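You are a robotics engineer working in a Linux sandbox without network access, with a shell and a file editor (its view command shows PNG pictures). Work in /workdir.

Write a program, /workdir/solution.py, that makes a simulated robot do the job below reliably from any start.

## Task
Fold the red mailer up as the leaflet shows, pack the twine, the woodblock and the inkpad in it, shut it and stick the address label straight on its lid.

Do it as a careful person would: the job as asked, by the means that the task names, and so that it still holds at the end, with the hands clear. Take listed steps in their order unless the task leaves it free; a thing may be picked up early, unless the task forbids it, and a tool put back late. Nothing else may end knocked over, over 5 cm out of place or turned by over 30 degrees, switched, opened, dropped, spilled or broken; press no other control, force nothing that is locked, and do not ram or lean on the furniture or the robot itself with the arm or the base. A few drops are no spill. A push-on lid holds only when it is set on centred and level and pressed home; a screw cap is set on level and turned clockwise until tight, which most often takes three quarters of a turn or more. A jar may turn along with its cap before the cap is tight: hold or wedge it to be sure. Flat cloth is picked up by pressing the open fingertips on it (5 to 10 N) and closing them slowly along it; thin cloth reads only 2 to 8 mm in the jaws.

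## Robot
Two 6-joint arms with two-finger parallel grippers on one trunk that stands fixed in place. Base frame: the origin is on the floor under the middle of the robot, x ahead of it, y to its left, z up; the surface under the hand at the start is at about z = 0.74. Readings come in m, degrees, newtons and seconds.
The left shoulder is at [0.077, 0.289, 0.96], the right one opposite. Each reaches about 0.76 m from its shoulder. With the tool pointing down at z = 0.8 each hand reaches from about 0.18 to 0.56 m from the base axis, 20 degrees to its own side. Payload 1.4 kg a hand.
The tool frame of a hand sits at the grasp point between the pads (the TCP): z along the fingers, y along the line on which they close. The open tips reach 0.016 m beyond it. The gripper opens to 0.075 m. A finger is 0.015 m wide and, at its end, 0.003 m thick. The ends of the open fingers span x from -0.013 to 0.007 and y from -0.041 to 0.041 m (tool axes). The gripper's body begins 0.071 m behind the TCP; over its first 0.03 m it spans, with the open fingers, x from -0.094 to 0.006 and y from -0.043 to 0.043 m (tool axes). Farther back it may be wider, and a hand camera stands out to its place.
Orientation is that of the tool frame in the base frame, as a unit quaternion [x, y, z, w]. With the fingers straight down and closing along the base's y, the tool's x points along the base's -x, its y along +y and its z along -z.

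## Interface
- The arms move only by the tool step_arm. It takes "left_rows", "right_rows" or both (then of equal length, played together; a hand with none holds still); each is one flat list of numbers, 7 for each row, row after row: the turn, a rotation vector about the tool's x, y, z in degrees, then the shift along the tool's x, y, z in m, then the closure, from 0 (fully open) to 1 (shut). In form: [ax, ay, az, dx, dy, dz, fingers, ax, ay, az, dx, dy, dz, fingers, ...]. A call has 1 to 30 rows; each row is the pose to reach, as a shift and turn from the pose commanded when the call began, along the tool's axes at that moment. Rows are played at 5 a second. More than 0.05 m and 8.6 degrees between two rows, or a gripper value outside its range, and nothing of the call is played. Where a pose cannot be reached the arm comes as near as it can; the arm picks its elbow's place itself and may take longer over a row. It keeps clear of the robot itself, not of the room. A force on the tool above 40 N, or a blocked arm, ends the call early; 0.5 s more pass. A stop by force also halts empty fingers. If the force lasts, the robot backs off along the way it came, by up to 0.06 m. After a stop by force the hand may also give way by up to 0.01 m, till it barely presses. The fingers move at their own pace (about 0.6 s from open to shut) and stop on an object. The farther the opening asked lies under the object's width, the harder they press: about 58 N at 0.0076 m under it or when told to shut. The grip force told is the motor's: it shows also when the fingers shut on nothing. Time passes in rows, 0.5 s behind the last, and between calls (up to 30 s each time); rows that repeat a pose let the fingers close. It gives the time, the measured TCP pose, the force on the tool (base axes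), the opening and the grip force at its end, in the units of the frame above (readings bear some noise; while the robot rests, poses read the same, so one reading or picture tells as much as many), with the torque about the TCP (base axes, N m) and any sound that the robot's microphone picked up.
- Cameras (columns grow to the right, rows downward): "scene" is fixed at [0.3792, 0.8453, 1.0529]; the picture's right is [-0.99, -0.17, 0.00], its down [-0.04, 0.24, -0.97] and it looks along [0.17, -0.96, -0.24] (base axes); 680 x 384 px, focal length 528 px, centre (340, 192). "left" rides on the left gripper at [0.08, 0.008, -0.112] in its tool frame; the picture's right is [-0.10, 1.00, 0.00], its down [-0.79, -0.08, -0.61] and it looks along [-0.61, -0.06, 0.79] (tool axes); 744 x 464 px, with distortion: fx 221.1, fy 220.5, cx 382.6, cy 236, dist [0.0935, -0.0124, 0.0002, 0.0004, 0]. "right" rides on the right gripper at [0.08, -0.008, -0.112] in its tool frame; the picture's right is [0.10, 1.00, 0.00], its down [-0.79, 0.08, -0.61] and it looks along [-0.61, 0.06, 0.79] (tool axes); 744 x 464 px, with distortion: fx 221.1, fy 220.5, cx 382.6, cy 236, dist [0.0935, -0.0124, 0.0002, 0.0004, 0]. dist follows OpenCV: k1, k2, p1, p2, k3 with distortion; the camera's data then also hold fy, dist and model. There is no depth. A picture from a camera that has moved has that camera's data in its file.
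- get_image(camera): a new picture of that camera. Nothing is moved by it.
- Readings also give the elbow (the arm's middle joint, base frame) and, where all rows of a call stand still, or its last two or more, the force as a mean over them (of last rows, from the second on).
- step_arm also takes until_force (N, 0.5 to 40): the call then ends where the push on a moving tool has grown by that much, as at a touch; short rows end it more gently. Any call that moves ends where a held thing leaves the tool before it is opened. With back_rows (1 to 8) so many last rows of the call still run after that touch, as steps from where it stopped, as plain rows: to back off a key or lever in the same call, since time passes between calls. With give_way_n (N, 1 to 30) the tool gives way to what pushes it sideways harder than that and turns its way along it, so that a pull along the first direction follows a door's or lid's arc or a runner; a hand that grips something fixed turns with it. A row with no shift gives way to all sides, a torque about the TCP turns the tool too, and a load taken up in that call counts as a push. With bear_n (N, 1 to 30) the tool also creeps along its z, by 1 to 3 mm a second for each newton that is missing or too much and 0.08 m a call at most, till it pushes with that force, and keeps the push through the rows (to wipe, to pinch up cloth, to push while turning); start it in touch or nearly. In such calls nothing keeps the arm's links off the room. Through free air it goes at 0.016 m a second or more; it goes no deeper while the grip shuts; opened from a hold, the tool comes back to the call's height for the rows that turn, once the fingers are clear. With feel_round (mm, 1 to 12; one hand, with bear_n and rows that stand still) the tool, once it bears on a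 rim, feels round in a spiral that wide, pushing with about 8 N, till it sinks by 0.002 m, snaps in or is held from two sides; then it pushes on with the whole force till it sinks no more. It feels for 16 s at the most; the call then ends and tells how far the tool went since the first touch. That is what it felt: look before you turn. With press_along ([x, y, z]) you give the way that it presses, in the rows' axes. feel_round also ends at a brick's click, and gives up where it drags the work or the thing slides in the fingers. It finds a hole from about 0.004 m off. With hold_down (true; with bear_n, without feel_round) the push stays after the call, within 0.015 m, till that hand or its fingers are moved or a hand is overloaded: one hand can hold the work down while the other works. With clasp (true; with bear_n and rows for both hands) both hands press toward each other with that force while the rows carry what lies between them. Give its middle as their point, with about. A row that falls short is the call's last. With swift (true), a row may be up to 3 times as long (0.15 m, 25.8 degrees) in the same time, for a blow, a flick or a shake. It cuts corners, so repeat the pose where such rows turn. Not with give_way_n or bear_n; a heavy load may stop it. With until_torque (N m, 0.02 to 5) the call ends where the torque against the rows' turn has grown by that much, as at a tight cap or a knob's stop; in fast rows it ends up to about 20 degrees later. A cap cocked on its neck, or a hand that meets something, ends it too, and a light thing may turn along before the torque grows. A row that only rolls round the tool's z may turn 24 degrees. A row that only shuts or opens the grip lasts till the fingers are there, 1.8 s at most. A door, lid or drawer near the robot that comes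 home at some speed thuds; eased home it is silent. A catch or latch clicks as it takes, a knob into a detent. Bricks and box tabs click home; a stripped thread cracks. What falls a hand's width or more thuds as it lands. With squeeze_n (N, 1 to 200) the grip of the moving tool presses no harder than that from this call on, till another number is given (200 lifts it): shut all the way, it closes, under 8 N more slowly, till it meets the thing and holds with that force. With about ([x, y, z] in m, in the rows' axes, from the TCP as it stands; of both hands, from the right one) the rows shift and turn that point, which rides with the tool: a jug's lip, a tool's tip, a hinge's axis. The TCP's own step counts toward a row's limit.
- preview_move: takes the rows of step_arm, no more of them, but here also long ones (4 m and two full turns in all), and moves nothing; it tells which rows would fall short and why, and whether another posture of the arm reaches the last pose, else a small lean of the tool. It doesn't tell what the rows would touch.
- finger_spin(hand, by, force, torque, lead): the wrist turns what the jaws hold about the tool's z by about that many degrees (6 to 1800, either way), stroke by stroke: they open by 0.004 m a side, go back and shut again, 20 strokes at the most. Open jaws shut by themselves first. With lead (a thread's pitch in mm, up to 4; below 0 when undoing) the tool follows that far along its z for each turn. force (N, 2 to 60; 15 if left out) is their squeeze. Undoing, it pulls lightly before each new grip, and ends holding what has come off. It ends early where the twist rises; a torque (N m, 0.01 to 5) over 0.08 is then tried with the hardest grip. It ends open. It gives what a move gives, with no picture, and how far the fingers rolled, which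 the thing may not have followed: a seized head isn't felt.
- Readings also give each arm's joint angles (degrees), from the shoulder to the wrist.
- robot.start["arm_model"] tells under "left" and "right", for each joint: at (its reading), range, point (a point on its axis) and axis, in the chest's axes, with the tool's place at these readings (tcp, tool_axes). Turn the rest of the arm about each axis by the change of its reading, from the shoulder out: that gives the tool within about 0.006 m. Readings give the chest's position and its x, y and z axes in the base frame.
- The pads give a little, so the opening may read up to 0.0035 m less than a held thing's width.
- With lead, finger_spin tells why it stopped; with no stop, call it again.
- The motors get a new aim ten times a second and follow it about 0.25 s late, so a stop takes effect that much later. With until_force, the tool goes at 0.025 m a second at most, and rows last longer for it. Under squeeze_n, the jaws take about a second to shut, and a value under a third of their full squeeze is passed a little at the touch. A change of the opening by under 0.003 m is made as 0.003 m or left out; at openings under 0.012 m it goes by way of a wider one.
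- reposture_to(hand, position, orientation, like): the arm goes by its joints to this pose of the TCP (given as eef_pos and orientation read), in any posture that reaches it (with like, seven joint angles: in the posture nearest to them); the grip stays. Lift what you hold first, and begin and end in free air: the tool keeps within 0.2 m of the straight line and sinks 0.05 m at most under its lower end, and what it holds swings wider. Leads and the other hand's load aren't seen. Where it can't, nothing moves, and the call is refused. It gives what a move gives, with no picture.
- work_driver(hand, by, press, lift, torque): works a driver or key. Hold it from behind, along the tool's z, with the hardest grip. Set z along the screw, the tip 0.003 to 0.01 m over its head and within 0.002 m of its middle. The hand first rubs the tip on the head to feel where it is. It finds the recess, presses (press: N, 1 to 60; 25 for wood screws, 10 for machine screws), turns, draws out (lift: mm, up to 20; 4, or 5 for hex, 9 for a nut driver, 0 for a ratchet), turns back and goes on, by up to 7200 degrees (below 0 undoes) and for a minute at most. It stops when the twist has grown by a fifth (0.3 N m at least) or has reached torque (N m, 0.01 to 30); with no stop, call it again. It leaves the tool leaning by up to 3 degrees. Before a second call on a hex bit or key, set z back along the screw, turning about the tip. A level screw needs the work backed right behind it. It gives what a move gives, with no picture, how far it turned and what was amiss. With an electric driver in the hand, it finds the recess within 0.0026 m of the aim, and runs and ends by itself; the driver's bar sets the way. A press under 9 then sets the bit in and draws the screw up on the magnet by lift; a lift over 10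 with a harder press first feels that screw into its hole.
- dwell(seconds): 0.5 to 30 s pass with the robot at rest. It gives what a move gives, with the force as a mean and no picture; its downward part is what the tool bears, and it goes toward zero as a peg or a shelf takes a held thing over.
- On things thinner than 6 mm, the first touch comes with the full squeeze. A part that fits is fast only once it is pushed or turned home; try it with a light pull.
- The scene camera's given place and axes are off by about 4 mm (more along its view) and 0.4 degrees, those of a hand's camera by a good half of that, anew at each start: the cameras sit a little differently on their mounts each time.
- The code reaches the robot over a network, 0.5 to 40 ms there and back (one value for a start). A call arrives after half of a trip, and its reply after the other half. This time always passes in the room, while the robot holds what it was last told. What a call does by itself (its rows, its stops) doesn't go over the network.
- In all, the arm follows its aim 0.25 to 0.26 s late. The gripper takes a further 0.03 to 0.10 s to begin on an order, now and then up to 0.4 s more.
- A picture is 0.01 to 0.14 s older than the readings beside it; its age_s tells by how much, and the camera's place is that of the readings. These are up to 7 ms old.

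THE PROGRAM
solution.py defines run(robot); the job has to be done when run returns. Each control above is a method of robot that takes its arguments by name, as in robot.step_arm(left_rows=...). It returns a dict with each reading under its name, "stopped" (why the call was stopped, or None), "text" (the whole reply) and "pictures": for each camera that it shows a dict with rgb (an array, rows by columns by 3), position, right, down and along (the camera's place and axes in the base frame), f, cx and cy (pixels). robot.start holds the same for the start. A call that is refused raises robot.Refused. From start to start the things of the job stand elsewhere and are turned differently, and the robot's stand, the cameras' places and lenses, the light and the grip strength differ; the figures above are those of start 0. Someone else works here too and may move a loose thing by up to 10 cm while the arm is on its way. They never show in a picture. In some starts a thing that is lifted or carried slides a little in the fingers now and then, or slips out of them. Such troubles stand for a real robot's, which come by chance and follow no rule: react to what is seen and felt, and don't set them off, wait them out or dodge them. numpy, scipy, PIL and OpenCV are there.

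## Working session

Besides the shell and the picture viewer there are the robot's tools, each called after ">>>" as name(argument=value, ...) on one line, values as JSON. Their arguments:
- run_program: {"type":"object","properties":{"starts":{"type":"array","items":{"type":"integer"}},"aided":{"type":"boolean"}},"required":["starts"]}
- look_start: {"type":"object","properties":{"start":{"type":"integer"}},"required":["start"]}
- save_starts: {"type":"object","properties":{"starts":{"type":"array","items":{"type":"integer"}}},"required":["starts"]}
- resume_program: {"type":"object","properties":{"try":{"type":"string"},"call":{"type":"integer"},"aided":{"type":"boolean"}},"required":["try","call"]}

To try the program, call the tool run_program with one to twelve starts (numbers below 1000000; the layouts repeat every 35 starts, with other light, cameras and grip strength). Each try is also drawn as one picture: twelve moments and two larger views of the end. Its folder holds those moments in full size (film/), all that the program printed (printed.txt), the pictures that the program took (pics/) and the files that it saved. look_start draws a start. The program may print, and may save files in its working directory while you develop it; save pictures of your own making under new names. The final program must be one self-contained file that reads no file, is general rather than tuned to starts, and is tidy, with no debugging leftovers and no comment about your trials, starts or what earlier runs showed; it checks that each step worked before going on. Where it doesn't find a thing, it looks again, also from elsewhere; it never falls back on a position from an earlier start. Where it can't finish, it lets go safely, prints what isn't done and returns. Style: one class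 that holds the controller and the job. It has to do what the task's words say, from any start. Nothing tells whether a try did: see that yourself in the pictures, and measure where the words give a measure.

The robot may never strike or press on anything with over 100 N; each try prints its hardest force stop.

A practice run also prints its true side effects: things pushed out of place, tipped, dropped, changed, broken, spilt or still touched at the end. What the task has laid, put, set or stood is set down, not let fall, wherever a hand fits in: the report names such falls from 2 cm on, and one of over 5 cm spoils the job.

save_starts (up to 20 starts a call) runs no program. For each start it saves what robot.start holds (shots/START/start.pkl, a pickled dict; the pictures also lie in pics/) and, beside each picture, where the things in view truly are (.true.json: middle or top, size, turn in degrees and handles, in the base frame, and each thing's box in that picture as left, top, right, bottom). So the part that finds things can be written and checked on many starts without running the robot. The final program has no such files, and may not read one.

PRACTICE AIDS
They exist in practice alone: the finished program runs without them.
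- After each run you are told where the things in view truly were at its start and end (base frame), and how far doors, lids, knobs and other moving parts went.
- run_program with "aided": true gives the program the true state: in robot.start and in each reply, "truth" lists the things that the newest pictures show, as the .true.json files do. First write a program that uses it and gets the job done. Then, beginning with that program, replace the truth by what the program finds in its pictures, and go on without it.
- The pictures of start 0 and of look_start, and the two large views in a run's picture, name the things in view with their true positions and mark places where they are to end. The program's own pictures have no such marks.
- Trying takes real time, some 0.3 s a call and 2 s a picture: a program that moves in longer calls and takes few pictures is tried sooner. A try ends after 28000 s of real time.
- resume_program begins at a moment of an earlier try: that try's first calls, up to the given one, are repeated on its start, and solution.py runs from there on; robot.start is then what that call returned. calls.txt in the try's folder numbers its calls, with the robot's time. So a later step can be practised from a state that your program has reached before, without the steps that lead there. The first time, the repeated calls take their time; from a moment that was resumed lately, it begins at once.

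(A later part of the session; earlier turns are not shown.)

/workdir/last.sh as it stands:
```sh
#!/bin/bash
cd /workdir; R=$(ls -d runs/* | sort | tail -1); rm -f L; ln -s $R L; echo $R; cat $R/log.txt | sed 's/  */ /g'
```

```bash
cd /workdir && cat src/00_head.py src/01_model.py src/02_state.py
```

```text
import cv2
import numpy as np
from scipy.optimize import least_squares
from scipy.spatial.transform import Rotation

HANDS = ("left", "right")
SIDE = {"left": 1.0, "right": -1.0}
OTHER = {"left": "right", "right": "left"}
DOWN = np.diag([-1.0, 1.0, -1.0])
UP = np.array([0.0, 0.0, 1.0])
TABLE = 0.74
OPEN = 0.075
TIP = np.array([0.0, 0.0, 0.0155])

# Arm: joint ranges (degrees), joint stiffness (N m a degree) and link lengths (m).
Q_LOW = np.array([-148.0, -88.0, 2.0, -88.0, 2.0, -118.0])
Q_HIGH = np.array([173.0, 118.0, 175.0, 88.0, 178.0, 118.0])
STIFFNESS = np.radians([250.0, 330.0, 270.0, 20.0, 18.0, 12.0])
SHOULDER, UPPER, FORE, FORE_OFF, WRIST, HAND, HAND_OFF = 0.0202, 0.264, 0.2448, 0.06, 0.0735, 0.1668, 0.044


def rot(axis, degrees):
    """Rotation matrix about "x", "y", "z" or a given unit vector."""
    if isinstance(axis, str):
        axis = np.eye(3)["xyz".index(axis)]
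    return cv2.Rodrigues(np.radians(degrees) * np.asarray(axis, float))[0]


def pose(p=(0.0, 0.0, 0.0), R=None):
    T = np.eye(4)
    T[:3, 3] = p
    if R is not None:
        T[:3, :3] = R
    return T


def inv(T):
    return pose(-T[:3, :3].T @ T[:3, 3], T[:3, :3].T)


def apply(T, points):
    return np.asarray(points, float) @ T[:3, :3].T + T[:3, 3]


def raised(T, height):
    return pose(height * UP) @ T


def cos_sin(degrees):
    return np.array([np.cos(np.radians(degrees)), np.sin(np.radians(degrees))])


def turn_of(R):
    """Rotation vector in degrees."""
    return Rotation.from_matrix(R[:3, :3]).as_rotvec(degrees=True)


def turned(vector):
    """Rotation matrix of a rotation vector in degrees."""
    return cv2.Rodrigues(np.radians(np.asarray(vector, float)))[0]


def unit(v):
    v = np.asarray(v, float)
    return v / np.linalg.norm(v, axis=-1, keepdims=True)


def wrap(degrees, period=360.0):
    return (degrees + period / 2) % period - period / 2


def blend(A, B, t):
    return pose(A[:3, 3] + t * (B[:3, 3] - A[:3, 3]), A[:3, :3] @ turned(t * turn_of(inv(A) @ B)))


def arm_base(hand):
    return np.array([0.06, 0.3 * SIDE[hand], 0.96])


def arm_chain(hand, q):
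    """Points on the six joint axes, the axes, and the tool's pose."""
    s = SIDE[hand]
    R = rot("z", -s * q[0])
    points, axes = [arm_base(hand)], [-s * UP]
    for link, angle in (([SHOULDER, 0, 0], q[1]), ([0, 0, UPPER], q[2]), ([-FORE_OFF, 0, FORE], q[3])):
        points.append(points[-1] + R @ link)
        axes.append(R[:, 1])
        R = R @ rot("y", angle)
    points += [points[-1] + WRIST * R[:, 2]] * 2
    axes.append(-s * R[:, 0])
    R = R @ rot("x", -s * (q[4] - 90))
    axes.append(-s * R[:, 2])
    R = R @ rot("z", -s * q[5])
    return np.array(points), np.array(axes), pose(points[-1] + R @ [HAND_OFF, 0, HAND], R)


def arm_angles(hand, T):
    """Joint angles for a tool pose, and how many degrees they stay inside their ranges."""
    s = SIDE[hand]
    wrist = apply(T, [-HAND_OFF, 0, -HAND]) - arm_base(hand)
    heading = np.degrees(np.arctan2(wrist[1], wrist[0]))
    R = rot("z", -heading) @ T[:3, :3]
    pitch = np.degrees(np.arctan2(R[0, 2], R[2, 2])) % 360
    swing = np.degrees(np.arcsin(np.clip(-R[1, 2], -1, 1)))
    roll = np.degrees(np.arctan2(R[1, 0], R[1, 1]))
    out = np.hypot(*wrist[:2]) - SHOULDER - WRIST * np.sin(np.radians(pitch))
    up = wrist[2] - WRIST * np.cos(np.radians(pitch))
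    fore = np.hypot(FORE, FORE_OFF)
    cosine = (out ** 2 + up ** 2 - UPPER ** 2 - fore ** 2) / (2 * UPPER * fore)
    bend = np.arccos(np.clip(cosine, -1, 1))
    lift = np.degrees(np.arctan2(out, up) - np.arctan2(fore * np.sin(bend), UPPER + fore * np.cos(bend)))
    elbow = np.degrees(bend + np.arctan2(FORE_OFF, FORE))
    q = np.array([-s * heading, lift, elbow, pitch - lift - elbow, 90 - s * swing, -s * roll])
    margin = min((q - Q_LOW).min(), (Q_HIGH - q).min(), np.degrees(bend) - 12 - 100 * max(cosine - 1, 0))
    return q, margin


def hand_axes(heading, lean=0.0, tilt=0.0):
    """Tool orientation. The gripper's bulge faces the heading; lean swings the fingertips toward the heading,
    tilt swings them to its left."""
    return rot("z", heading) @ rot("x", tilt) @ rot("y", -lean) @ DOWN


def hand_balls(gap):
    """Balls (x, y, z, radius in tool axes) that cover fingers, gripper body and camera."""
    balls = [(x, side * (gap * 500 + r / 2), z, r) for side in (-1, 1) for x, z, r in
             ((0, 8, 7), (-5, -8, 11), (-5, -28, 13), (-24, -28, 13), (-6, -54, 17), (-30, -54, 17), (-55, -56, 16),
              (-80, -64, 16))]
    balls += [(x, y, -80, 17) for x in (-8, -32, -56, -80) for y in (-29, 0, 29)]
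    balls += [(-44, 0, z, 32) for z in (-105, -135, -165, -195)] + [(-85, 0, -100, 20)]
    balls += [(x, 0, -122, 10) for x in (0, 20, 40, 60)] + [(86, 0, -121, 22)]
    return np.array(balls) / 1000


def arm_balls(hand, tip, gap):
    """Balls that cover a hand with its fingertips at a pose, its wrist and its forearm."""
    tool = tip @ pose(-TIP)
    points, axes, _ = arm_chain(hand, arm_angles(hand, tool)[0])
    balls = hand_balls(gap)
    out = SIDE[hand] * axes[4]
    wrist = [(*(points[4] + 0.06 * out), 0.038), (*((points[3] + points[4]) / 2 + 0.04 * out), 0.035)]
    wrist += [(*(points[3] + t * (points[2] - points[3])), 0.042) for t in (0, 0.2, 0.4, 0.6)]
    return np.r_[np.c_[apply(tool, balls[:, :3]), balls[:, 3]], wrist]


def block_gap(balls, frame, half):
    """Smallest distance between balls and a block with the given half sizes."""
    beyond = np.abs(apply(inv(frame), balls[:, :3])) - half
    return (np.linalg.norm(beyond.clip(0), axis=1) + beyond.max(1).clip(None, 0) - balls[:, 3]).min()


def ball_gap(a, b):
    return (np.linalg.norm(a[:, None, :3] - b[:, :3], axis=2) - a[:, None, 3] - b[:, 3]).min()


TRUNK = (pose([0.055, 0, 0.848]), np.array([0.115, 0.5, 0.033]))


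CARD = 0.003


def mailer_panels():
    """The flat blank in mm (x to the right, y toward the lid): parent, a point on the crease, its axis, outline."""
    def both(half):
        return half + [(-x, y) for x, y in half[::-1]]

    ear = [(85, 59), (135, 60), (137.1, 63), (137.1, 96.5), (112.5, 110.4), (85, 112.2)]
    panels = {
        "base": (None, (0, 0), (1, 0), both([(88, -56.5), (88, 56.5)])),
        "front": ("base", (0, -56.5), (-1, 0), both([(85, -114), (85, -56.5)])),
        "back": ("base", (0, 56.5), (1, 0), both([(85, 56.5), (85, 114)])),
        "lid": ("back", (0, 114), (1, 0), both([(77, 114), (77, 224)])),
        "tuck": ("lid", (0, 224), (1, 0), both([(72, 224), (72, 255), (69.5, 265), (62, 272.3), (52, 275)])),
    }
    sided = {
        "front ear": ("front", 84.8, [(x, -y) for x, y in ear[::-1]]),
        "back ear": ("back", 84.8, ear),
        "outer": ("base", 88.2, [(88, -57.8), (146.2, -57.8), (146.2, 57.8), (88, 57.8)]),
        "top": ("{} outer", 146.2, [(146.2, -53.5), (153, -53.5), (153, 53.5), (146.2, 53.5)]),
        "inner": ("{} top", 153, [(153, -53.5), (209, -50.5), (209, 50.5), (153, 53.5)]),
        "wing": ("lid", 77, [(77, 116.5), (90, 121), (100, 128.2), (110, 139.2), (118, 150.5), (125.9, 164.5),
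                             (125.9, 200.5), (77, 217.5)]),
    }
    for side, s in (("left", -1), ("right", 1)):
        for name, (parent, x, outline) in sided.items():
            panels[f"{side} {name}"] = (parent.format(side), (s * x, 0), (0, -s),
                                        [(s * u, v) for u, v in outline[::s]])
    return {name: (parent, np.array([*at, 0]) / 1000, np.array([*axis, 0.0]), np.array(outline) / 1000)
            for name, (parent, at, axis, outline) in panels.items()}


PANELS = mailer_panels()
CREASES = list(PANELS)[1:]


def lineage(name):
    """A panel and the panels that carry it, without the base."""
    return [] if name == "base" else [name] + lineage(PANELS[name][0])


def panel_frames(box, angles):
    """For each panel, the pose that takes flat blank coordinates to the room."""
    frames = {"base": box}
    for name in CREASES:
        parent, at, axis, _ = PANELS[name]
        R = rot(axis, angles.get(name, 0.0))
        frames[name] = frames[parent] @ pose(at - R @ at, R)
    return frames


def outline_normals(outline):
    step = np.roll(outline, -1, 0) - outline
    return unit(np.c_[step[:, 1], -step[:, 0]])


def beyond_outline(outline, points):
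    """How far plane points lie outside a convex outline (below 0: inside)."""
    normals = outline_normals(outline)
    return (points[..., :2] @ normals.T - (outline * normals).sum(1)).max(-1)


def edge_samples(spacing=0.005):
    """Points along the panels' edges: panel, place, outward normal, whether the edge is a cut one."""
    samples = []
    for name, (_, _, _, outline) in PANELS.items():
        for a, b, n in zip(outline, np.roll(outline, -1, 0), outline_normals(outline)):
            count = int(np.linalg.norm(b - a) / spacing)
            for t in (np.arange(count) + 0.5) / max(count, 1):
                p = a + t * (b - a)
                notch = name == "front" and abs(p[0]) < 0.013 and n[1] < -0.9
                tab = abs(p[0]) > 0.2085 and 0.016 < abs(p[1]) < 0.044
                joined = any(beyond_outline(PANELS[o][3], p + 0.0008 * n) < 0 for o in PANELS if o != name)
                if not (notch or tab):
                    samples.append((name, [*p, 0], [*n, 0], not joined))
    return [np.array(column) for column in zip(*samples)]


EDGE_PANEL, EDGE_POINT, EDGE_NORMAL, EDGE_CUT = edge_samples()


def first_hit(frames, eye, points):
    """Along the rays from the eye through points: the nearest panel's index and its distance (1 at the point)."""
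    nearest, index = np.full(points.shape[:-1], np.inf), np.full(points.shape[:-1], -1)
    for i, (name, T) in enumerate(frames.items()):
        start, way = apply(inv(T), eye), (points - eye) @ T[:3, :3]
        for face in (-CARD / 2, CARD / 2):
            t = (face - start[2]) / np.where(np.abs(way[..., 2]) < 1e-9, 1e-9, way[..., 2])
            hit = (t > 0) & (t < nearest) & (beyond_outline(PANELS[name][3], start + t[..., None] * way) < 1e-4)
            nearest[hit], index[hit] = t[hit], i
    return index, nearest


def project(view, points):
    """Pixels of room points; NaN for points that the camera cannot see."""
    local = apply(inv(view["pose"]), points)
    flat = local[..., :2] / np.where(local[..., 2:] > 0.01, local[..., 2:], np.nan)
    r2 = (flat ** 2).sum(-1, keepdims=True)
    k1, k2, p1, p2, k3 = view["dist"]
    gain = np.where(r2 < 4.5, 1 + r2 * (k1 + r2 * (k2 + r2 * k3)), np.nan)
    skew = np.array([p2, p1])
    return (flat * (gain + 2 * (flat @ skew)[..., None]) + r2 * skew) * view["focal"] + view["centre"]


def rays(view, pixels):
    K = np.array([[view["focal"][0], 0, view["centre"][0]], [0, view["focal"][1], view["centre"][1]], [0, 0, 1]])
    pixels = np.asarray(pixels, float)
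    flat = cv2.undistortPointsIter(pixels.reshape(-1, 1, 2), K, view["dist"], None, None, (3, 30, 1e-6))[:, 0]
    return (np.c_[flat, np.ones(len(flat))] @ view["pose"][:3, :3].T).reshape(*pixels.shape[:-1], 3)


def on_level(view, pixels, z):
    """Where the rays through pixels meet the level plane at height z."""
    eye, way = view["pose"][:3, 3], rays(view, pixels)
    return eye + way * (z - eye[2]) / np.minimum(way[..., 2:], -1e-3)


def sample(image, pixels):
    """Image values at pixels given as a 2-D grid; 0 outside the picture."""
    pixels = np.nan_to_num(pixels, nan=-9).clip(-9, 9999).astype(np.float32)
    return cv2.remap(image, pixels[..., 0], pixels[..., 1], cv2.INTER_LINEAR)


def make_view(picture):
    rgb = cv2.GaussianBlur(picture["rgb"].astype(np.float32), (0, 0), 0.6)
    R = Rotation.from_matrix(np.c_[picture["right"], picture["down"], picture["along"]]).as_matrix()
    return {"rgb": rgb, "pose": pose(picture["position"], R), "centre": np.array([picture["cx"], picture["cy"]]) - 0.5,
            "focal": np.array([picture["f"], picture.get("fy", picture["f"])]),
            "dist": np.asarray(picture.get("dist", np.zeros(5)), float)}


def redness(rgb):
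    """About 0.45 on the card and under 0.2 on wood, paper and the robot."""
    return (rgb[..., 0] - rgb[..., 1]) / (rgb[..., 0] + rgb[..., 1] + 12)


def is_card(rgb):
    return (redness(rgb) > 0.27) & (rgb[..., 2] > 0.66 * rgb[..., 1] - 4)


# The estimate: errors of each arm, of the scene camera, the mailer's pose and its creases (degrees and mm).
# An arm has joint offsets, camera turn and shift, base turn and shift, shoulder length and joint sag.
ARM_SPREAD = np.array([1, 1, 1, 3, 3, 3] + [0.25] * 3 + [2.5] * 3 + [0.4, 0.6, 0.01] + [9, 4, 4] + [2] + [0.05, 0.1, 0.2])
ARM_USUAL = np.array([0] * 12 + [0, -0.8, 0] + [0] * 4 + [0.05, 0.05, 0.42])
PART = {"left": slice(0, 22), "right": slice(22, 44), "scene": slice(44, 50), "box": slice(50, 56)}
CREASE_AT = {name: 56 + i for i, name in enumerate(CREASES)}
LINK_MASS = np.array([1.3, 0.9, 0.45, 0.4, 0.7])


def camera_mount(hand):
    s = SIDE[hand]
    axes = np.array([[-0.0975 * s, 0.9952, 0], [-0.787, -0.0771 * s, -0.6121], [-0.6092, -0.0597 * s, 0.7908]])
    return pose([0.0795, 0.0078 * s, -0.112], Rotation.from_matrix(axes.T).as_matrix())


def true_tool(hand, errors, q):
    """Where the tool really is when the motors read the angles q."""
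    points, axes, T = arm_chain(hand, q)
    centres = np.r_[(points[1:5] + points[2:6]) / 2, [apply(T, [-HAND_OFF, 0, -0.09])]]
    q = q + errors[:6]
    for j in (1, 2, 3):
        lever = LINK_MASS[j - 1:] @ (centres[j - 1:] - points[j])
        q[j] += errors[18 + j] * 9.81 * (lever[0] * axes[j, 1] - lever[1] * axes[j, 0])
    shift = (errors[15:18] + errors[18] * unit(points[1] - points[0])) / 1000
    return pose(points[0] + shift, turned(errors[12:15])) @ pose(-points[0]) @ arm_chain(hand, q)[2]


class Trouble(Exception):
    """A step of the job could not be done."""
```

```bash
cd /workdir && cat src/10_core.py
```

```text
class Job:
    def __init__(self, robot):
        self.robot = robot
        self.now = robot.start
        self.cmd = {hand: self.read(hand) for hand in HANDS}
        self.gap = dict.fromkeys(HANDS, OPEN)
        self.mirror = 1
        self.x = np.r_[ARM_USUAL, ARM_USUAL, np.zeros(12 + len(CREASES))]
        self.cov = np.diag(np.r_[ARM_SPREAD, ARM_SPREAD, [0.4] * 3, [4, 4, 8], [0.1] * (6 + len(CREASES))] ** 2)

    # ------------------------------------------------------------------ moving

    def read(self, hand):
        return pose(self.now[f"{hand}_eef_pos"], Rotation.from_quat(self.now[f"{hand}_orientation"]).as_matrix())

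    def real(self, hand, reading):
        """The fingertips' real pose for a tool pose as the motors have it."""
        return true_tool(hand, self.x[PART[hand]], arm_angles(hand, reading)[0]) @ pose(TIP)

    def as_read(self, hand, tip):
        """The tool pose that the motors must have for the fingertips to be at a real pose."""
        reading = tip @ pose(-TIP)
        for _ in range(3):
            q = arm_angles(hand, reading)[0]
            reading = tip @ pose(-TIP) @ inv(true_tool(hand, self.x[PART[hand]], q)) @ arm_chain(hand, q)[2]
        return reading

    def tip(self, hand):
        return self.real(hand, self.read(hand))

    def aim(self, hand):
        return self.real(hand, self.cmd[hand])

    def pushing(self, hand, tip, force, aside=0.0):
        """Where to aim the fingertips so that the soft joints leave them at a pose, pushing with a force."""
        q = arm_angles(hand, self.as_read(hand, tip))[0]
        points, axes, _ = arm_chain(hand, q)
        torques = (axes * np.cross(apply(tip, [0, aside, 0]) - points, force)).sum(1)
        return self.real(hand, arm_chain(hand, q + torques / STIFFNESS)[2])

    def margin(self, hand, tip):
        return arm_angles(hand, self.as_read(hand, tip))[1]

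    def rows_to(self, hand, stations, speed):
        """Rows (motor pose, gap) through stations: fingertip poses, or (pose, gap) pairs."""
        rows, last, gap = [], self.cmd[hand], self.gap[hand]
        for station in stations:
            tip, new_gap = station if isinstance(station, tuple) else (station, gap)
            goal = last if tip is None else self.as_read(hand, tip)
            step = inv(last) @ goal
            count = int(max(np.linalg.norm(step[:3, 3]) * 5 / speed, np.linalg.norm(turn_of(step)) / 8.3)) + 1
            rows += [(blend(last, goal, t), gap + t * (new_gap - gap)) for t in np.arange(1, count + 1) / count]
            last, gap = goal, new_gap
        if min(arm_angles(hand, T)[1] for T, _ in rows) < min(0.5, arm_angles(hand, self.cmd[hand])[1] - 0.2):
            raise Trouble(f"the {hand} arm cannot reach that far")
        return rows

    def play(self, paths, speed=0.24, **options):
        """Move hands through their stations together. Returns whether all of it was played."""
        rows = {hand: self.rows_to(hand, stations, speed) for hand, stations in paths.items()}
        length = max(map(len, rows.values()))
        for first in range(0, length, 30):
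            flat, begin, piece = {}, dict(self.cmd), {}
            for hand, own in rows.items():
                piece[hand] = [own[min(i, len(own) - 1)] for i in range(first, min(first + 30, length))]
                steps = [(inv(begin[hand]) @ T, gap) for T, gap in piece[hand]]
                flat[f"{hand}_rows"] = [float(v) for D, gap in steps
                                        for v in (*turn_of(D), *D[:3, 3], np.clip(1 - gap / OPEN, 0, 1))]
            self.now = self.robot.step_arm(**flat, **options)
            for hand in rows:
                self.cmd[hand], self.gap[hand] = piece[hand][-1]
            if self.now["stopped"] or "out of reach" in self.now["text"]:
                for hand in rows:
                    self.cmd[hand] = self.stopped_at(hand, [begin[hand]] + [T for T, _ in piece[hand]])
                return False
        return True

    def stopped_at(self, hand, poses):
        """The commanded pose after a call that ended early: on the rows' line, as far as the tool got."""
        here = self.read(hand)
        line = [blend(a, b, t) for a, b in zip(poses, poses[1:]) for t in np.linspace(0, 1, 41)]
        misses = [np.linalg.norm(T[:3, 3] - here[:3, 3]) + 0.02 * np.linalg.norm(T[:3, :3] - here[:3, :3]) for T in line]
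        return line[int(np.argmin(misses))] if min(misses) < 0.008 else here

    def move(self, hand, *stations, **options):
        return self.play({hand: stations}, **options)

    def fingers(self, hand, gap, **options):
        self.move(hand, (None, gap), None, **options)

    def wait(self, seconds):
        self.now = self.robot.dwell(seconds=seconds)

    def press(self, hand, tip, force=18.0):
        """Set the shut fingertips on the card and bear down on it."""
        self.move(hand, (raised(tip, 0.008), 0))
        self.move(hand, raised(tip, -0.002), None, self.pushing(hand, tip, -force * UP), speed=0.05)

    # ------------------------------------------------------------------ seeing

    def view(self, camera, picture=None):
        view = make_view(picture or self.robot.get_image(camera=camera)["pictures"][camera])
        view.update(camera=camera, given=view["pose"])
        if camera in HANDS:
            view["q"] = arm_angles(camera, self.read(camera))[0]
            view["gap"] = self.now[f"{camera}_finger_gap"]
        view["pose"] = self.camera_pose(view, self.x)
        return view

    @staticmethod
    def camera_pose(view, x):
        e = x[PART[view["camera"]]]
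        if view["camera"] == "scene":
            return view["given"] @ pose(e[3:] / 1000, turned(e[:3]))
        mount = camera_mount(view["camera"]) @ pose(e[9:12] / 1000, turned(e[6:9]))
        return true_tool(view["camera"], e, view["q"]) @ mount

    def box(self, x=None):
        """The mailer's frame: the middle of its base, halfway through the card."""
        e = (self.x if x is None else x)[PART["box"]]
        return pose(e[3:] / 1000, turned([e[0], e[1], 0]) @ rot("z", e[2]))

    def angles(self, x=None):
        return dict(zip(CREASES, (self.x if x is None else x)[56:]))

    def forget(self, index, spread, value=None):
        self.cov[index, :] = self.cov[:, index] = 0
        self.cov[index, index] = spread ** 2
        if value is not None:
            self.x[index] = value

    def expect(self, crease, angle, spread):
        self.forget(CREASE_AT[crease], spread, angle)

    def box_moved(self, mm, degrees, place=None):
        """Widen the doubt about where the mailer lies, around a new place (x, y, yaw) if one is given."""
        if place is not None:
            self.x[PART["box"]] = 0, 0, place[2], 1000 * place[0], 1000 * place[1], 1000 * (TABLE + CARD / 2)
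        for index, spread in zip(range(50, 56), (0.05, 0.05, degrees, mm, mm, 0.1)):
            self.forget(index, spread)

    def find_edges(self, view, frames, reach):
        """Match the model's outline with the picture. Gives samples, their room points, found pixels, normals."""
        eye = view["pose"][:3, 3]
        T = np.array([frames[name] for name in EDGE_PANEL])
        middle = np.einsum("nij,nj->ni", T[:, :3, :3], EDGE_POINT) + T[:, :3, 3]
        out, face = np.einsum("nij,nj->ni", T[:, :3, :3], EDGE_NORMAL), T[:, :3, 2]
        along = np.cross(face, out)
        aside = unit(np.cross(along, middle - eye))
        aside *= np.sign((aside * out).sum(1))[:, None]
        points = middle + face * CARD / 2 * np.sign((aside * face).sum(1))[:, None]
        pixel = np.linalg.norm(points - eye, axis=1)[:, None] / view["focal"][0]
        free = (first_hit(frames, eye, points + aside * pixel * np.array([0.7, 3.5])[:, None, None])[0] < 0).all(0)
        at = project(view, points)
        tangent = unit(project(view, points + 0.001 * along) - at)
        normal = np.c_[tangent[:, 1], -tangent[:, 0]]
        normal *= np.sign(((project(view, points + 0.001 * aside) - at) * normal).sum(1))[:, None]
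        steps = np.arange(-reach - 3, reach + 3.01, 0.5)
        strip = sample(view["rgb"], at[:, None] + steps[:, None] * normal[:, None])
        other = (redness(strip) < 0.22) & (strip[..., 1] > 75)
        level = strip[..., 1] - 0.5 * strip[..., 0]
        rise = (level[:, 7:-5] - level[:, 5:-7]) * (is_card(strip)[:, :-12] & other[:, 12:])
        best, each = rise.argmax(1), np.arange(len(at))
        good = free & (rise[each, best] > 3) & (best > 0) & (best < rise.shape[1] - 1)
        slopes = np.diff(level)[each[:, None], best[:, None] + np.arange(3, 9)].clip(0) + 1e-6
        shift = steps[best + 6] + 0.5 * (slopes @ np.arange(-2.5, 3)) / slopes.sum(1)
        return np.flatnonzero(good), points[good], (at + shift[:, None] * normal)[good], normal[good]

    def edge_equations(self, view, x, reach):
        """Misses of the model's outline in a picture (pixels), and how they change with the estimate."""
        view["pose"] = camera = self.camera_pose(view, x)
        frames = panel_frames(self.box(x), self.angles(x))
        found, points, pixels, normals = self.find_edges(view, frames, reach)
        at = project(view, points)
        slope = np.stack([((project(view, points + 1e-4 * d) - at) * normals).sum(1) / 1e-4 for d in np.eye(3)], 1)
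        J = np.zeros((len(found), len(x)))
        part = PART[view["camera"]]
        for k in range(part.start, part.stop):
            nudged = self.camera_pose(view, x + 0.01 * (np.arange(len(x)) == k))
            J[:, k] = ((apply(camera @ inv(nudged), points) - points) * slope).sum(1) / 0.01
        J[:, 50:53] = np.radians(np.cross(points - frames["base"][:3, 3], slope))
        J[:, 53:56] = slope / 1000
        for name in CREASES:
            _, hinge, axis, _ = PANELS[name]
            carried = np.isin(EDGE_PANEL[found], [n for n in CREASES if name in lineage(n)])
            swing = np.cross(frames[name][:3, :3] @ axis, points - apply(frames[name], hinge))
            J[:, CREASE_AT[name]] = carried * np.radians((swing * slope).sum(1))
        trust = np.where(EDGE_CUT[found], 1.0, 0.5)
        return np.nan_to_num(((pixels - at) * normals).sum(1) * trust), np.nan_to_num(J * trust[:, None])

    def fit(self, views, reach=12):
        """Update the estimate with pictures of the mailer. Returns how many edge points agree with it."""
        prior, x = np.linalg.inv(self.cov), self.x.copy()
        for span in [r for r in (32, 32, 20, 12, 12, 7, 4, 3, 3) if r <= reach]:
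            misses, J = map(np.concatenate, zip(*(self.edge_equations(view, x, span) for view in views)))
            scale = max(0.6, span / 5)
            weights = 1 / (scale ** 2 + misses ** 2) / 4
            information = prior + J.T @ (weights[:, None] * J)
            x += np.linalg.solve(information, J.T @ (weights * misses) + prior @ (self.x - x))
        self.x, self.cov = x, np.linalg.inv(information)
        for view in views:
            view["pose"] = self.camera_pose(view, x)
        return int((np.abs(misses) < 1).sum())

    def look(self, *cameras, reach=12):
        views = [self.view(camera) for camera in cameras]
        self.fit(views, reach)
        return views

    def at(self, point, heading=0.0, lean=0.0, tilt=0.0):
        """A fingertip pose from mailer coordinates in mm, mirrored left to right if the work is."""
        if self.mirror < 0:
            heading, tilt = 180 - heading, -tilt
        return self.box() @ pose(np.multiply(point, [self.mirror, 1, 1]) / 1000, hand_axes(heading, lean, tilt))

    def way(self, vector):
        """A direction or force from mailer axes, mirrored likewise."""
        return self.box()[:3, :3] @ np.multiply(vector, [self.mirror, 1, 1])
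```

```bash
cd /workdir && cat src/30_fold.py src/80_dev.py src/81_cal.py
```

```text
    # ------------------------------------------------------------------ folding

    def pry(self, hand, edge, heading, inward):
        """Bend a flat flap up far enough for a finger to get under it.

        One finger bears on the card behind the crease, the other grips the flap's edge, and the hand rolls over
        the first. inward is 1 if the card lies to the left of the heading, else -1."""
        rim = self.at([*edge, 0], heading)
        side = inward * self.mirror
        into = side * rim[:3, 1]

        def station(spot, gap, roll, push=0.0, bear=0.0):
            tip = pose(spot, rim[:3, :3] @ rot("x", side * roll)) @ pose([0, -side * gap / 2, 0])
            return self.pushing(hand, tip, push * into - bear * UP, side * gap / 2)

        spot = rim[:3, 3] + 0.071 * into + CARD / 2 * UP
        self.move(hand, (station(spot + 0.02 * UP, OPEN, -2.8), OPEN), station(spot + 0.004 * UP, OPEN, -2.8), None)
        self.move(hand, station(spot - 0.003 * UP, OPEN, -2.8), None, station(spot, OPEN, -2.8, 0, 25),
                  (station(spot, 0.071, -2.8, 5, 25), 0.069), (station(spot, 0.069, -2.2, 5, 25), 0.0635), speed=0.05)
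        self.say('sq', hands=[hand])
        for roll in (8, 16, 24):
            width = self.now[f"{hand}_finger_gap"] - 0.001
            spot[:2] = apply(self.tip(hand), [0, side * width / 2, 0])[:2]
            self.move(hand, (station(spot, width, roll, 5, 25), width - 0.003), speed=0.04)
            self.say('roll', hands=[hand])
        self.wait(3)
        self.say('held', hands=[hand])
        self.move(hand, (station(spot - 0.002 * UP, OPEN, 24), OPEN), None, station(spot + 0.02 * UP, OPEN, 16))
        self.say('pried', hands=[hand])

    def behind(self, wall, x, angle, radius, tilt):
        """Fingertips behind the front (-1) or back (1) wall when it stands at an angle."""
        c, s = cos_sin(angle)
        return self.at([x, wall * (56.5 + radius * c + 3 * s), radius * s - 3 * c], 0, 0, -wall * tilt)
import pickle, base64, time, traceback
np.set_printoptions(precision=1, suppress=True, linewidth=220)
TRUE_NAME={'front':'front wall','back':'back wall','lid':'lid','tuck':'tuck flap'}
for _s in ('left','right'):
    TRUE_NAME.update({f'{_s} {a}':f'{_s} {b}' for a,b in {'front ear':'front ear','back ear':'back ear','outer':'outer wall','top':'wall top','inner':'inner wall','wing':'lid wing'}.items()})
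SHORT={n:(n if ' ' not in n else n[0].upper()+n.split(' ',1)[1].replace('front ear','fe').replace('back ear','be')) for n in TRUE_NAME}
def draw_model(view, frames, sc=1):
    im=np.ascontiguousarray(view['rgb'].clip(0,255).astype(np.uint8)[:,:,::-1])
    if sc!=1: im=cv2.resize(im,None,fx=sc,fy=sc,interpolation=cv2.INTER_CUBIC)
    P=np.array([apply(frames[n],p) for n,p in zip(EDGE_PANEL,EDGE_POINT)])
    vis=first_hit(frames,view['pose'][:3,3],P)[1]>0.97
    for u in project(view,P[vis]):
        if np.isfinite(u).all() and abs(u).max()<3000: cv2.circle(im,tuple((((u+.5)*sc-.5)*16).astype(int)),12,(255,255,0),-1,cv2.LINE_AA,4)
    return im
class Dev(Job):
    n=0; verbose=False; calls0=0
    def truth(self,o=None):
        T={t['name']:t for t in (o or self.now).get('truth',[])}
        return T
    def snap(self,tag,*cams):
        ang={};m=None;views=[]
        for c in cams or ('scene',):
            o=self.robot.get_image(camera=c);T=self.truth(o);v=self.view(c,o['pictures'][c]);views.append(v)
            ang.update({n:T['red mailer '+t]['now'] for n,t in TRUE_NAME.items() if 'red mailer '+t in T}); m=T.get('red mailer',m)
            self.n+=1; cv2.imwrite(f's{self.n:03d}_{tag}_{c}.jpg',o['pictures'][c]['rgb'][:,:,::-1],[1,93])
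        self.say(tag,ang,m); return views
    def true_angles(self):
        T=self.truth(); return {n:T['red mailer '+t]['now'] for n,t in TRUE_NAME.items() if 'red mailer '+t in T}
    def say(self,tag,ang=None,m=None,hands=()):
        if ang is None: ang=self.true_angles(); m=self.truth().get('red mailer')
        s=' '.join('%s %.1f'%(SHORT[n],a) for n,a in ang.items() if abs(a)>.25)
        hs=''.join(' | %s %s F%s g%.1f/%.0f'%(h[0],1000*(inv(self.box())@self.tip(h))[:3,3],np.array(self.now[h+'_contact_force'])@self.box()[:3,:3],1000*self.now[h+'_finger_gap'],self.now[h+'_grip_force']) for h in hands)
        b=m and (*m['centre'],m['yaw'],m['tilt']); nb=b!=getattr(self,'lastb',None); self.lastb=b
        print('[%.0f]'%self.now['time_s'],tag,':',s,'| box %s'%(b,) if nb else '',hs)
    def play(self,paths,*a,**k):
        rows={h:self.rows_to(h,st,k.get('speed',.24)) for h,st in paths.items()}; g1=g2=g3=1
        for i in range(max(map(len,rows.values()))):
            B=[arm_balls(h,self.real(h,T),g) for h in HANDS for T,g in [rows[h][min(i,len(rows[h])-1)] if h in rows else (self.cmd[h],self.gap[h])]]
            g1=min(g1,ball_gap(*B)); g2=min(g2,*(block_gap(b,*TRUNK) for b in B))
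            for o in BLOCKS: g3=min(g3,*(block_gap(b,*o) for b in B))
        if min(g1,g2,g3)<.005: print('   CLOSE[%.0f] hands %.0f trunk %.0f obst %.0f'%(self.now['time_s'],1000*g1,1000*g2,1000*g3),[f'{f.name}:{f.lineno}' for f in traceback.extract_stack()[-4:-1] if f.name not in('move','play')][-1:])
        r=super().play(paths,*a,**k)
        for h in HANDS: REC.append((h,h in paths,arm_angles(h,self.cmd[h])[0],arm_angles(h,self.read(h))[0],self.now[h+'_contact_force'],self.now[h+'_moment']))
        extra=[l for l in self.now['text'].split('\n') if not l.startswith(('left_','right_','chest','time_s')) and 'joints allow' not in l and 'stops so far' not in l]
        if extra: print('   !![%.0f]'%self.now['time_s'],' / '.join(extra)[:260])
        return r
    def sync(self,*cams):
        m=self.truth()['red mailer']; self.box_moved(1,.5,(*m['centre'][:2],m['yaw']))
        for n,a in self.true_angles().items(): self.expect(n,a,.5)
        if cams: self.look(*cams,reach=4)
    def save(self,tag):
        d={k:v for k,v in self.__dict__.items() if k not in('robot','now')}
        self.now=self.robot.dwell(seconds=0.5)
        pickle.dump((self.now['time_s'],d),open(f'ck_{tag}.pkl','wb')); print('CHECKPOINT',tag,self.now['time_s'])
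    def load(self):
        t=self.now['time_s']; hit=[d for tt,d in pickle.loads(base64.b64decode(SAVED)) if abs(tt-t)<.35]
        self.__dict__.update(hit[0])
def run(robot):
    j=Dev(robot); t0=time.time()
    if robot.start['time_s']>0.5: j.load()
    try: experiment(j)
    except Exception: print(traceback.format_exc()[-900:])
    pickle.dump(REC,open('rec.pkl','wb'))
    print('real %.0f'%(time.time()-t0))
    sys.stdout=_out; open('log.txt','w').write(_log.getvalue()); print(_log.getvalue()[-TAIL:])
REC=[];BLOCKS=[]
def feeder(x,y,yaw): BLOCKS.append((pose([x,y,.7775],rot('z',yaw))@pose([0,.031,0]),np.array([.06,.072,.038])))
import sys,io
_out=sys.stdout;_log=sys.stdout=io.StringIO(); TAIL=300
def park(h): return pose([0.27,0.36*SIDE[h],0.93],hand_axes(-40*SIDE[h]))
def calib(j):
    m=j.truth()['red mailer']; j.box_moved(10,3,(*m['centre'][:2],m['yaw']))
    j.fit([j.view(c,p) for c,p in j.robot.start['pictures'].items()],32)
    c=np.array([.385,0,.7415])
    for h in HANDS:
        s=SIDE[h]
        j.move(OTHER[h],park(OTHER[h]))
        for dx,dy,z,head,lean,tilt in [(0,.07,.12,-60,15,0),(.08,.2,.09,-100,5,-15),(-.02,.16,.09,-80,40,10),(.1,.05,.05,-40,35,0),(.05,0,.05,0,15,-20),(-.05,0,.04,-45,-10,0),(0,.02,.04,-110,20,25),(-.03,.12,.09,-10,0,15)]:
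            T=pose(c+[dx,s*dy,z],hand_axes(s*head,lean,s*tilt))
            j.move(h,T,None); a=j.tip(h); n=j.fit([j.view(h)],20)
    print('cal',j.x[50:56],m['centre'],m['yaw'])
```

>>> resume_program(try="runs/024_start18", call=58, aided=true)

```text
start 18: the program ran to its end; ended at 123 s after 40 calls; force stops 2, the hardest at 40 N; side effects: kit box is still touched; picture: runs/025_start18/film.png
truly, at the start (base frame, m): red mailer middle [0.412, -0.105, 0.741], turned -5.0 degrees; twine middle [0.256, 0.166, 0.749], turned -22.0 degrees; red mailer inside top [0.412, -0.101, 0.743], turned -5.0 degrees; woodblock middle [0.309, 0.249, 0.749], turned 77.0 degrees; inkpad middle [0.532, 0.226, 0.749], turned -88.0 degrees; address label middle [0.517, -0.427, 0.815], turned -65.0 degrees; red mailer left lid wing middle [0.328, 0.073, 0.741], turned to 0.0 degrees (shut 90.0, open 0.0); red mailer left front ear middle [0.296, -0.18, 0.741], turned to -0.0 degrees (shut 90.0, open 0.0); red mailer front wall middle [0.405, -0.19, 0.741], turned to 0.0 degrees (shut 90.0, open 0.0); red mailer lid middle [0.425, 0.064, 0.741], turned to -0.0 degrees (shut 90.0, open 0.0); red mailer left back ear middle [0.309, -0.012, 0.741], turned to 0.0 degrees (shut 90.0, open 0.0); red mailer left outer wall middle [0.295, -0.095, 0.741], turned to -0.0 degrees (shut 90.0, open 0.0); red mailer tuck flap middle [0.432, 0.144, 0.741], turned to -0.0 degrees (shut 90.0, open 0.0); red mailer left wall top middle [0.262, -0.093, 0.741], turned to 0.0 degrees (shut 90.0, open 0.0); red mailer left inner wall middle [0.231, -0.09, 0.741], turned to 0.0 degrees (shut 90.0, open 0.0); red mailer back wall middle [0.419, -0.019, 0.741], turned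 to -0.0 degrees (shut 90.0, open 0.0)
truly, at the end (base frame, m): red mailer middle [0.406, -0.097, 0.741], turned -7.0 degrees; twine middle [0.256, 0.166, 0.749], turned -22.0 degrees; red mailer inside top [0.407, -0.093, 0.743], turned -7.0 degrees; woodblock middle [0.309, 0.249, 0.749], turned 77.0 degrees; inkpad middle [0.532, 0.226, 0.749], turned -88.0 degrees; address label middle [0.517, -0.427, 0.815], turned -65.0 degrees; red mailer lid middle [0.417, -0.016, 0.852], turned to -0.5 degrees (shut 90.0, open 0.0); red mailer front wall middle [0.396, -0.182, 0.744], turned to 5.4 degrees (shut 90.0, open 0.0); red mailer back wall middle [0.414, -0.035, 0.77], turned to 77.2 degrees (shut 90.0, open 0.0); red mailer left lid wing middle [0.319, -0.004, 0.852], turned to 0.1 degrees (shut 90.0, open 0.0); red mailer right lid wing middle [0.514, -0.028, 0.853], turned to 1.1 degrees (shut 90.0, open 0.0); red mailer tuck flap middle [0.419, 0.002, 0.93], turned to 0.6 degrees (shut 90.0, open 0.0); red mailer right front ear middle [0.505, -0.194, 0.744], turned to 0.5 degrees (shut 90.0, open 0.0); red mailer left front ear middle [0.287, -0.167, 0.744], turned to -0.0 degrees (shut 90.0, open 0.0); red mailer right outer wall middle [0.523, -0.112, 0.742], turned to 0.1 degrees (shut 90.0, open 0.0); red mailer left outer wall middle [0.29, -0.083, 0.742], turned to 0.0 degrees (shut 90.0, open 0.0)
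truly, parts that move: red mailer left lid wing turns from 90 (shut) to 0 (open) degrees: 0 at the start, 0 to 0.2 on the way, 0.1 at the end; red mailer left front ear turns from 90 (shut) to 0 (open) degrees: -0 at the start, -0 to -0 on the way, -0 at the end; red mailer front wall turns from 90 (shut) to 0 (open) degrees: 0 at the start, 0 to 21 on the way, 5.4 at the end; red mailer lid turns from 90 (shut) to 0 (open) degrees: -0 at the start, -2 to 11.3 on the way, -0.5 at the end; red mailer left back ear turns from 90 (shut) to 0 (open) degrees: 0 at the start, -7.5 to 0.5 on the way, -0.8 at the end; red mailer left outer wall turns from 90 (shut) to 0 (open) degrees: -0 at the start, -0 to 0.4 on the way, 0 at the end; red mailer tuck flap turns from 90 (shut) to 0 (open) degrees: -0 at the start, -19.8 to 34 on the way, 0.6 at the end; red mailer left wall top turns from 90 (shut) to 0 (open) degrees: 0 at the start, 0 to 0 on the way, -0 at the end
CHECKPOINT back 122.9
real 53
```

```bash
cd /workdir && ./last.sh; ls L; ls view start0/pics | head -50
```

```text
runs/025_start18
 !![77] stopped in row 7 (right hand): the force on the tool passed its limit at 40 N (the readings are from after the stop); the commanded pose is now the measured one
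[77] sq : tuck 14.1 Rfe 0.5 Router 0.4 | box (0.41, -0.099, 0.741, -4.0, 0) | r [ 33.5 -80.8 -0.9] F[ 0.3 -0.4 6.4] g66.3/3
[78] roll : front 11.5 tuck 14.1 Rfe 0.5 Router 0.3 | r [ 32.8 -78.7 2.3] F[ 1.5 -5.2 25.5] g63.6/1
[79] roll : front 21.0 tuck 14.1 Rfe 0.5 Router 0.3 | r [ 32. -77.2 6.3] F[ 4.2 -2.8 25.3] g62.0/15
 !![80] stopped in row 2 (right hand): the force on the tool passed its limit at 40 N (the readings are from after the stop); the commanded pose is now the measured one
[80] roll : front 5.4 tuck 14.1 Rfe 0.5 | box (0.409, -0.097, 0.742, -4.0, 0) | r [ 32.4 -78.6 11.3] F[3.5 1.7 5.6] g57.7/0
[83] held : front 5.4 tuck 14.1 Rfe 0.5 | r [ 32.4 -78.5 11.2] F[2. 1.2 4.7] g57.7/0
[84] pried : front 5.4 tuck 14.1 Rfe 0.5 | box (0.408, -0.096, 0.742, -4.0, 0) | r [ 31.4 -82. 27.4] F[ 5.3 3.9 -1.6] g74.9/0
[92] under : front 5.4 back 0.3 lid 0.5 tuck 15.2 Louter 0.3 Rfe 0.5 | box (0.408, -0.096, 0.741, -4.0, 0) | l [ 0.9 255.4 8.3] F[ 0.7 1.5 -0.1] g16.0/0
[93] a : front 5.4 back 11.3 lid 9.1 tuck 18.1 Louter 0.3 Rfe 0.5 | l [ 1.3 238.6 75.4] F[ 2.9 1.1 -2.4] g16.0/0
[94] grip : front 5.4 back 11.7 lid 10.3 tuck 20.2 Louter 0.3 Rfe 0.5 | l [ 1.9 241.2 74.8] F[-2.4 -1.9 0.3] g2.0/57
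199.3114965842585
[96] a45 : front 5.4 back 33.1 lid 11.3 tuck 8.0 Louter 0.3 Rfe 0.5 | box (0.406, -0.094, 0.742, -1.0, 0) | l [ -9.5 204.2 135. ] F[ 6. 3. -2.4] g2.0/57
[97] a65 : front 5.4 back 55.5 lid 9.2 Louter 0.3 Rfe 0.5 | box (0.406, -0.094, 0.741, -1.0, 0) | l [ -8.5 150.1 176.1] F[-2.4 3.5 -1.7] g2.3/57
[98] a85 : front 5.4 back 79.2 lid 7.2 tuck -12.1 Louter 0.3 Rfe 0.5 | box (0.406, -0.094, 0.742, -1.0, 0) | l [ -4.6 83.1 198. ] F[-5.4 5.6 -4.6] g2.0/58
[100] a100 : front 5.4 back 96.5 lid 5.4 tuck -19.8 Lbe 0.5 Louter 0.3 Rfe 0.5 | box (0.406, -0.094, 0.741, -1.0, 0) | l [ -1.5 32. 197.4] F[-5.3 7.5 -2.6] g2.0/57
[103] up : front 5.4 back 96.8 lid 4.9 tuck -19.8 Lbe 0.5 Louter 0.3 Rfe 0.5 
[106] free : front 5.4 back 48.2 lid 0.9 tuck 0.6 Lbe 0.5 Rfe 0.5 
CHECKPOINT up 107.4
[111] in : front 5.4 back 60.6 lid 2.1 Lbe 0.5 Rfe 0.5 Rbe 0.3 Router 0.9 Rwing 1.5 | box (0.406, -0.097, 0.741, -7.0, 0) | l [ 8. 78.5 20. ] F[-0.9 0.7 1.6] g0.0/44
[112] a85 : front 5.4 back 73.7 lid 1.7 Lbe 0.5 Rfe 0.5 Rbe 0.3 Router 0.9 Rwing 1.4 | l [ 2.1 68.9 40.8] F[-2.8 1.8 -2.3] g0.0/44
[113] a110 : front 5.4 back 95.6 lid 1.1 Lbe 0.5 Rfe 0.5 Rbe 0.3 Router 0.9 Rwing 1.4 | l [ 1.1 50.9 43.6] F[-4.4 5.6 0.9] g0.0/44
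[114] a125 : front 5.4 back 110.4 lid 1.1 Lbe 0.5 Rfe 0.5 Rbe 0.3 Router 0.9 Rwing 1.4 | l [ 0.6 39.9 41.3] F[-6.7 6.2 2.1] g0.0/43
[115] a150 : front 5.4 back 135.1 lid 1.1 Lbe -1.2 Rfe 0.5 Rbe -1.2 Rwing 1.4 | l [ 0.8 26.1 27.7] F[-5.1 6.9 5.4] g0.0/44
[120] held : front 5.4 back 138.4 lid -2.0 Lbe -7.5 Rfe 0.5 Rbe -7.5 Rwing 1.1 | l [ 0.1 24. 26.1] F[2.7 4.4 7.4] g0.0/44
[120] back : front 5.4 back 138.4 lid -2.0 Lbe -7.5 Rfe 0.5 Rbe -7.5 Rwing 1.1 tuck 0.6 
[122] free : front 5.4 back 77.2 lid -0.5 tuck 0.6 Lbe -0.8 Rfe 0.5 Rwing 1.1 
CHECKPOINT back 122.9
real 53
calls.txt
ck_back.pkl
ck_up.pkl
film
film.png
log.txt
pics
printed.txt
rec.pkl
s001_up_scene.jpg
s002_up_right.jpg
s003_back_scene.jpg
s004_back_left.jpg
s005_back_right.jpg
s006_free_scene.jpg
s007_free_left.jpg
s008_free_right.jpg
solution.py
start0/pics:
000_left.json
000_left.png
000_right.json
000_right.png
000_scene.json
000_scene.png

view:
a.jpg
b.jpg
scenes0.jpg
scenes1.jpg
scenes2.jpg
```

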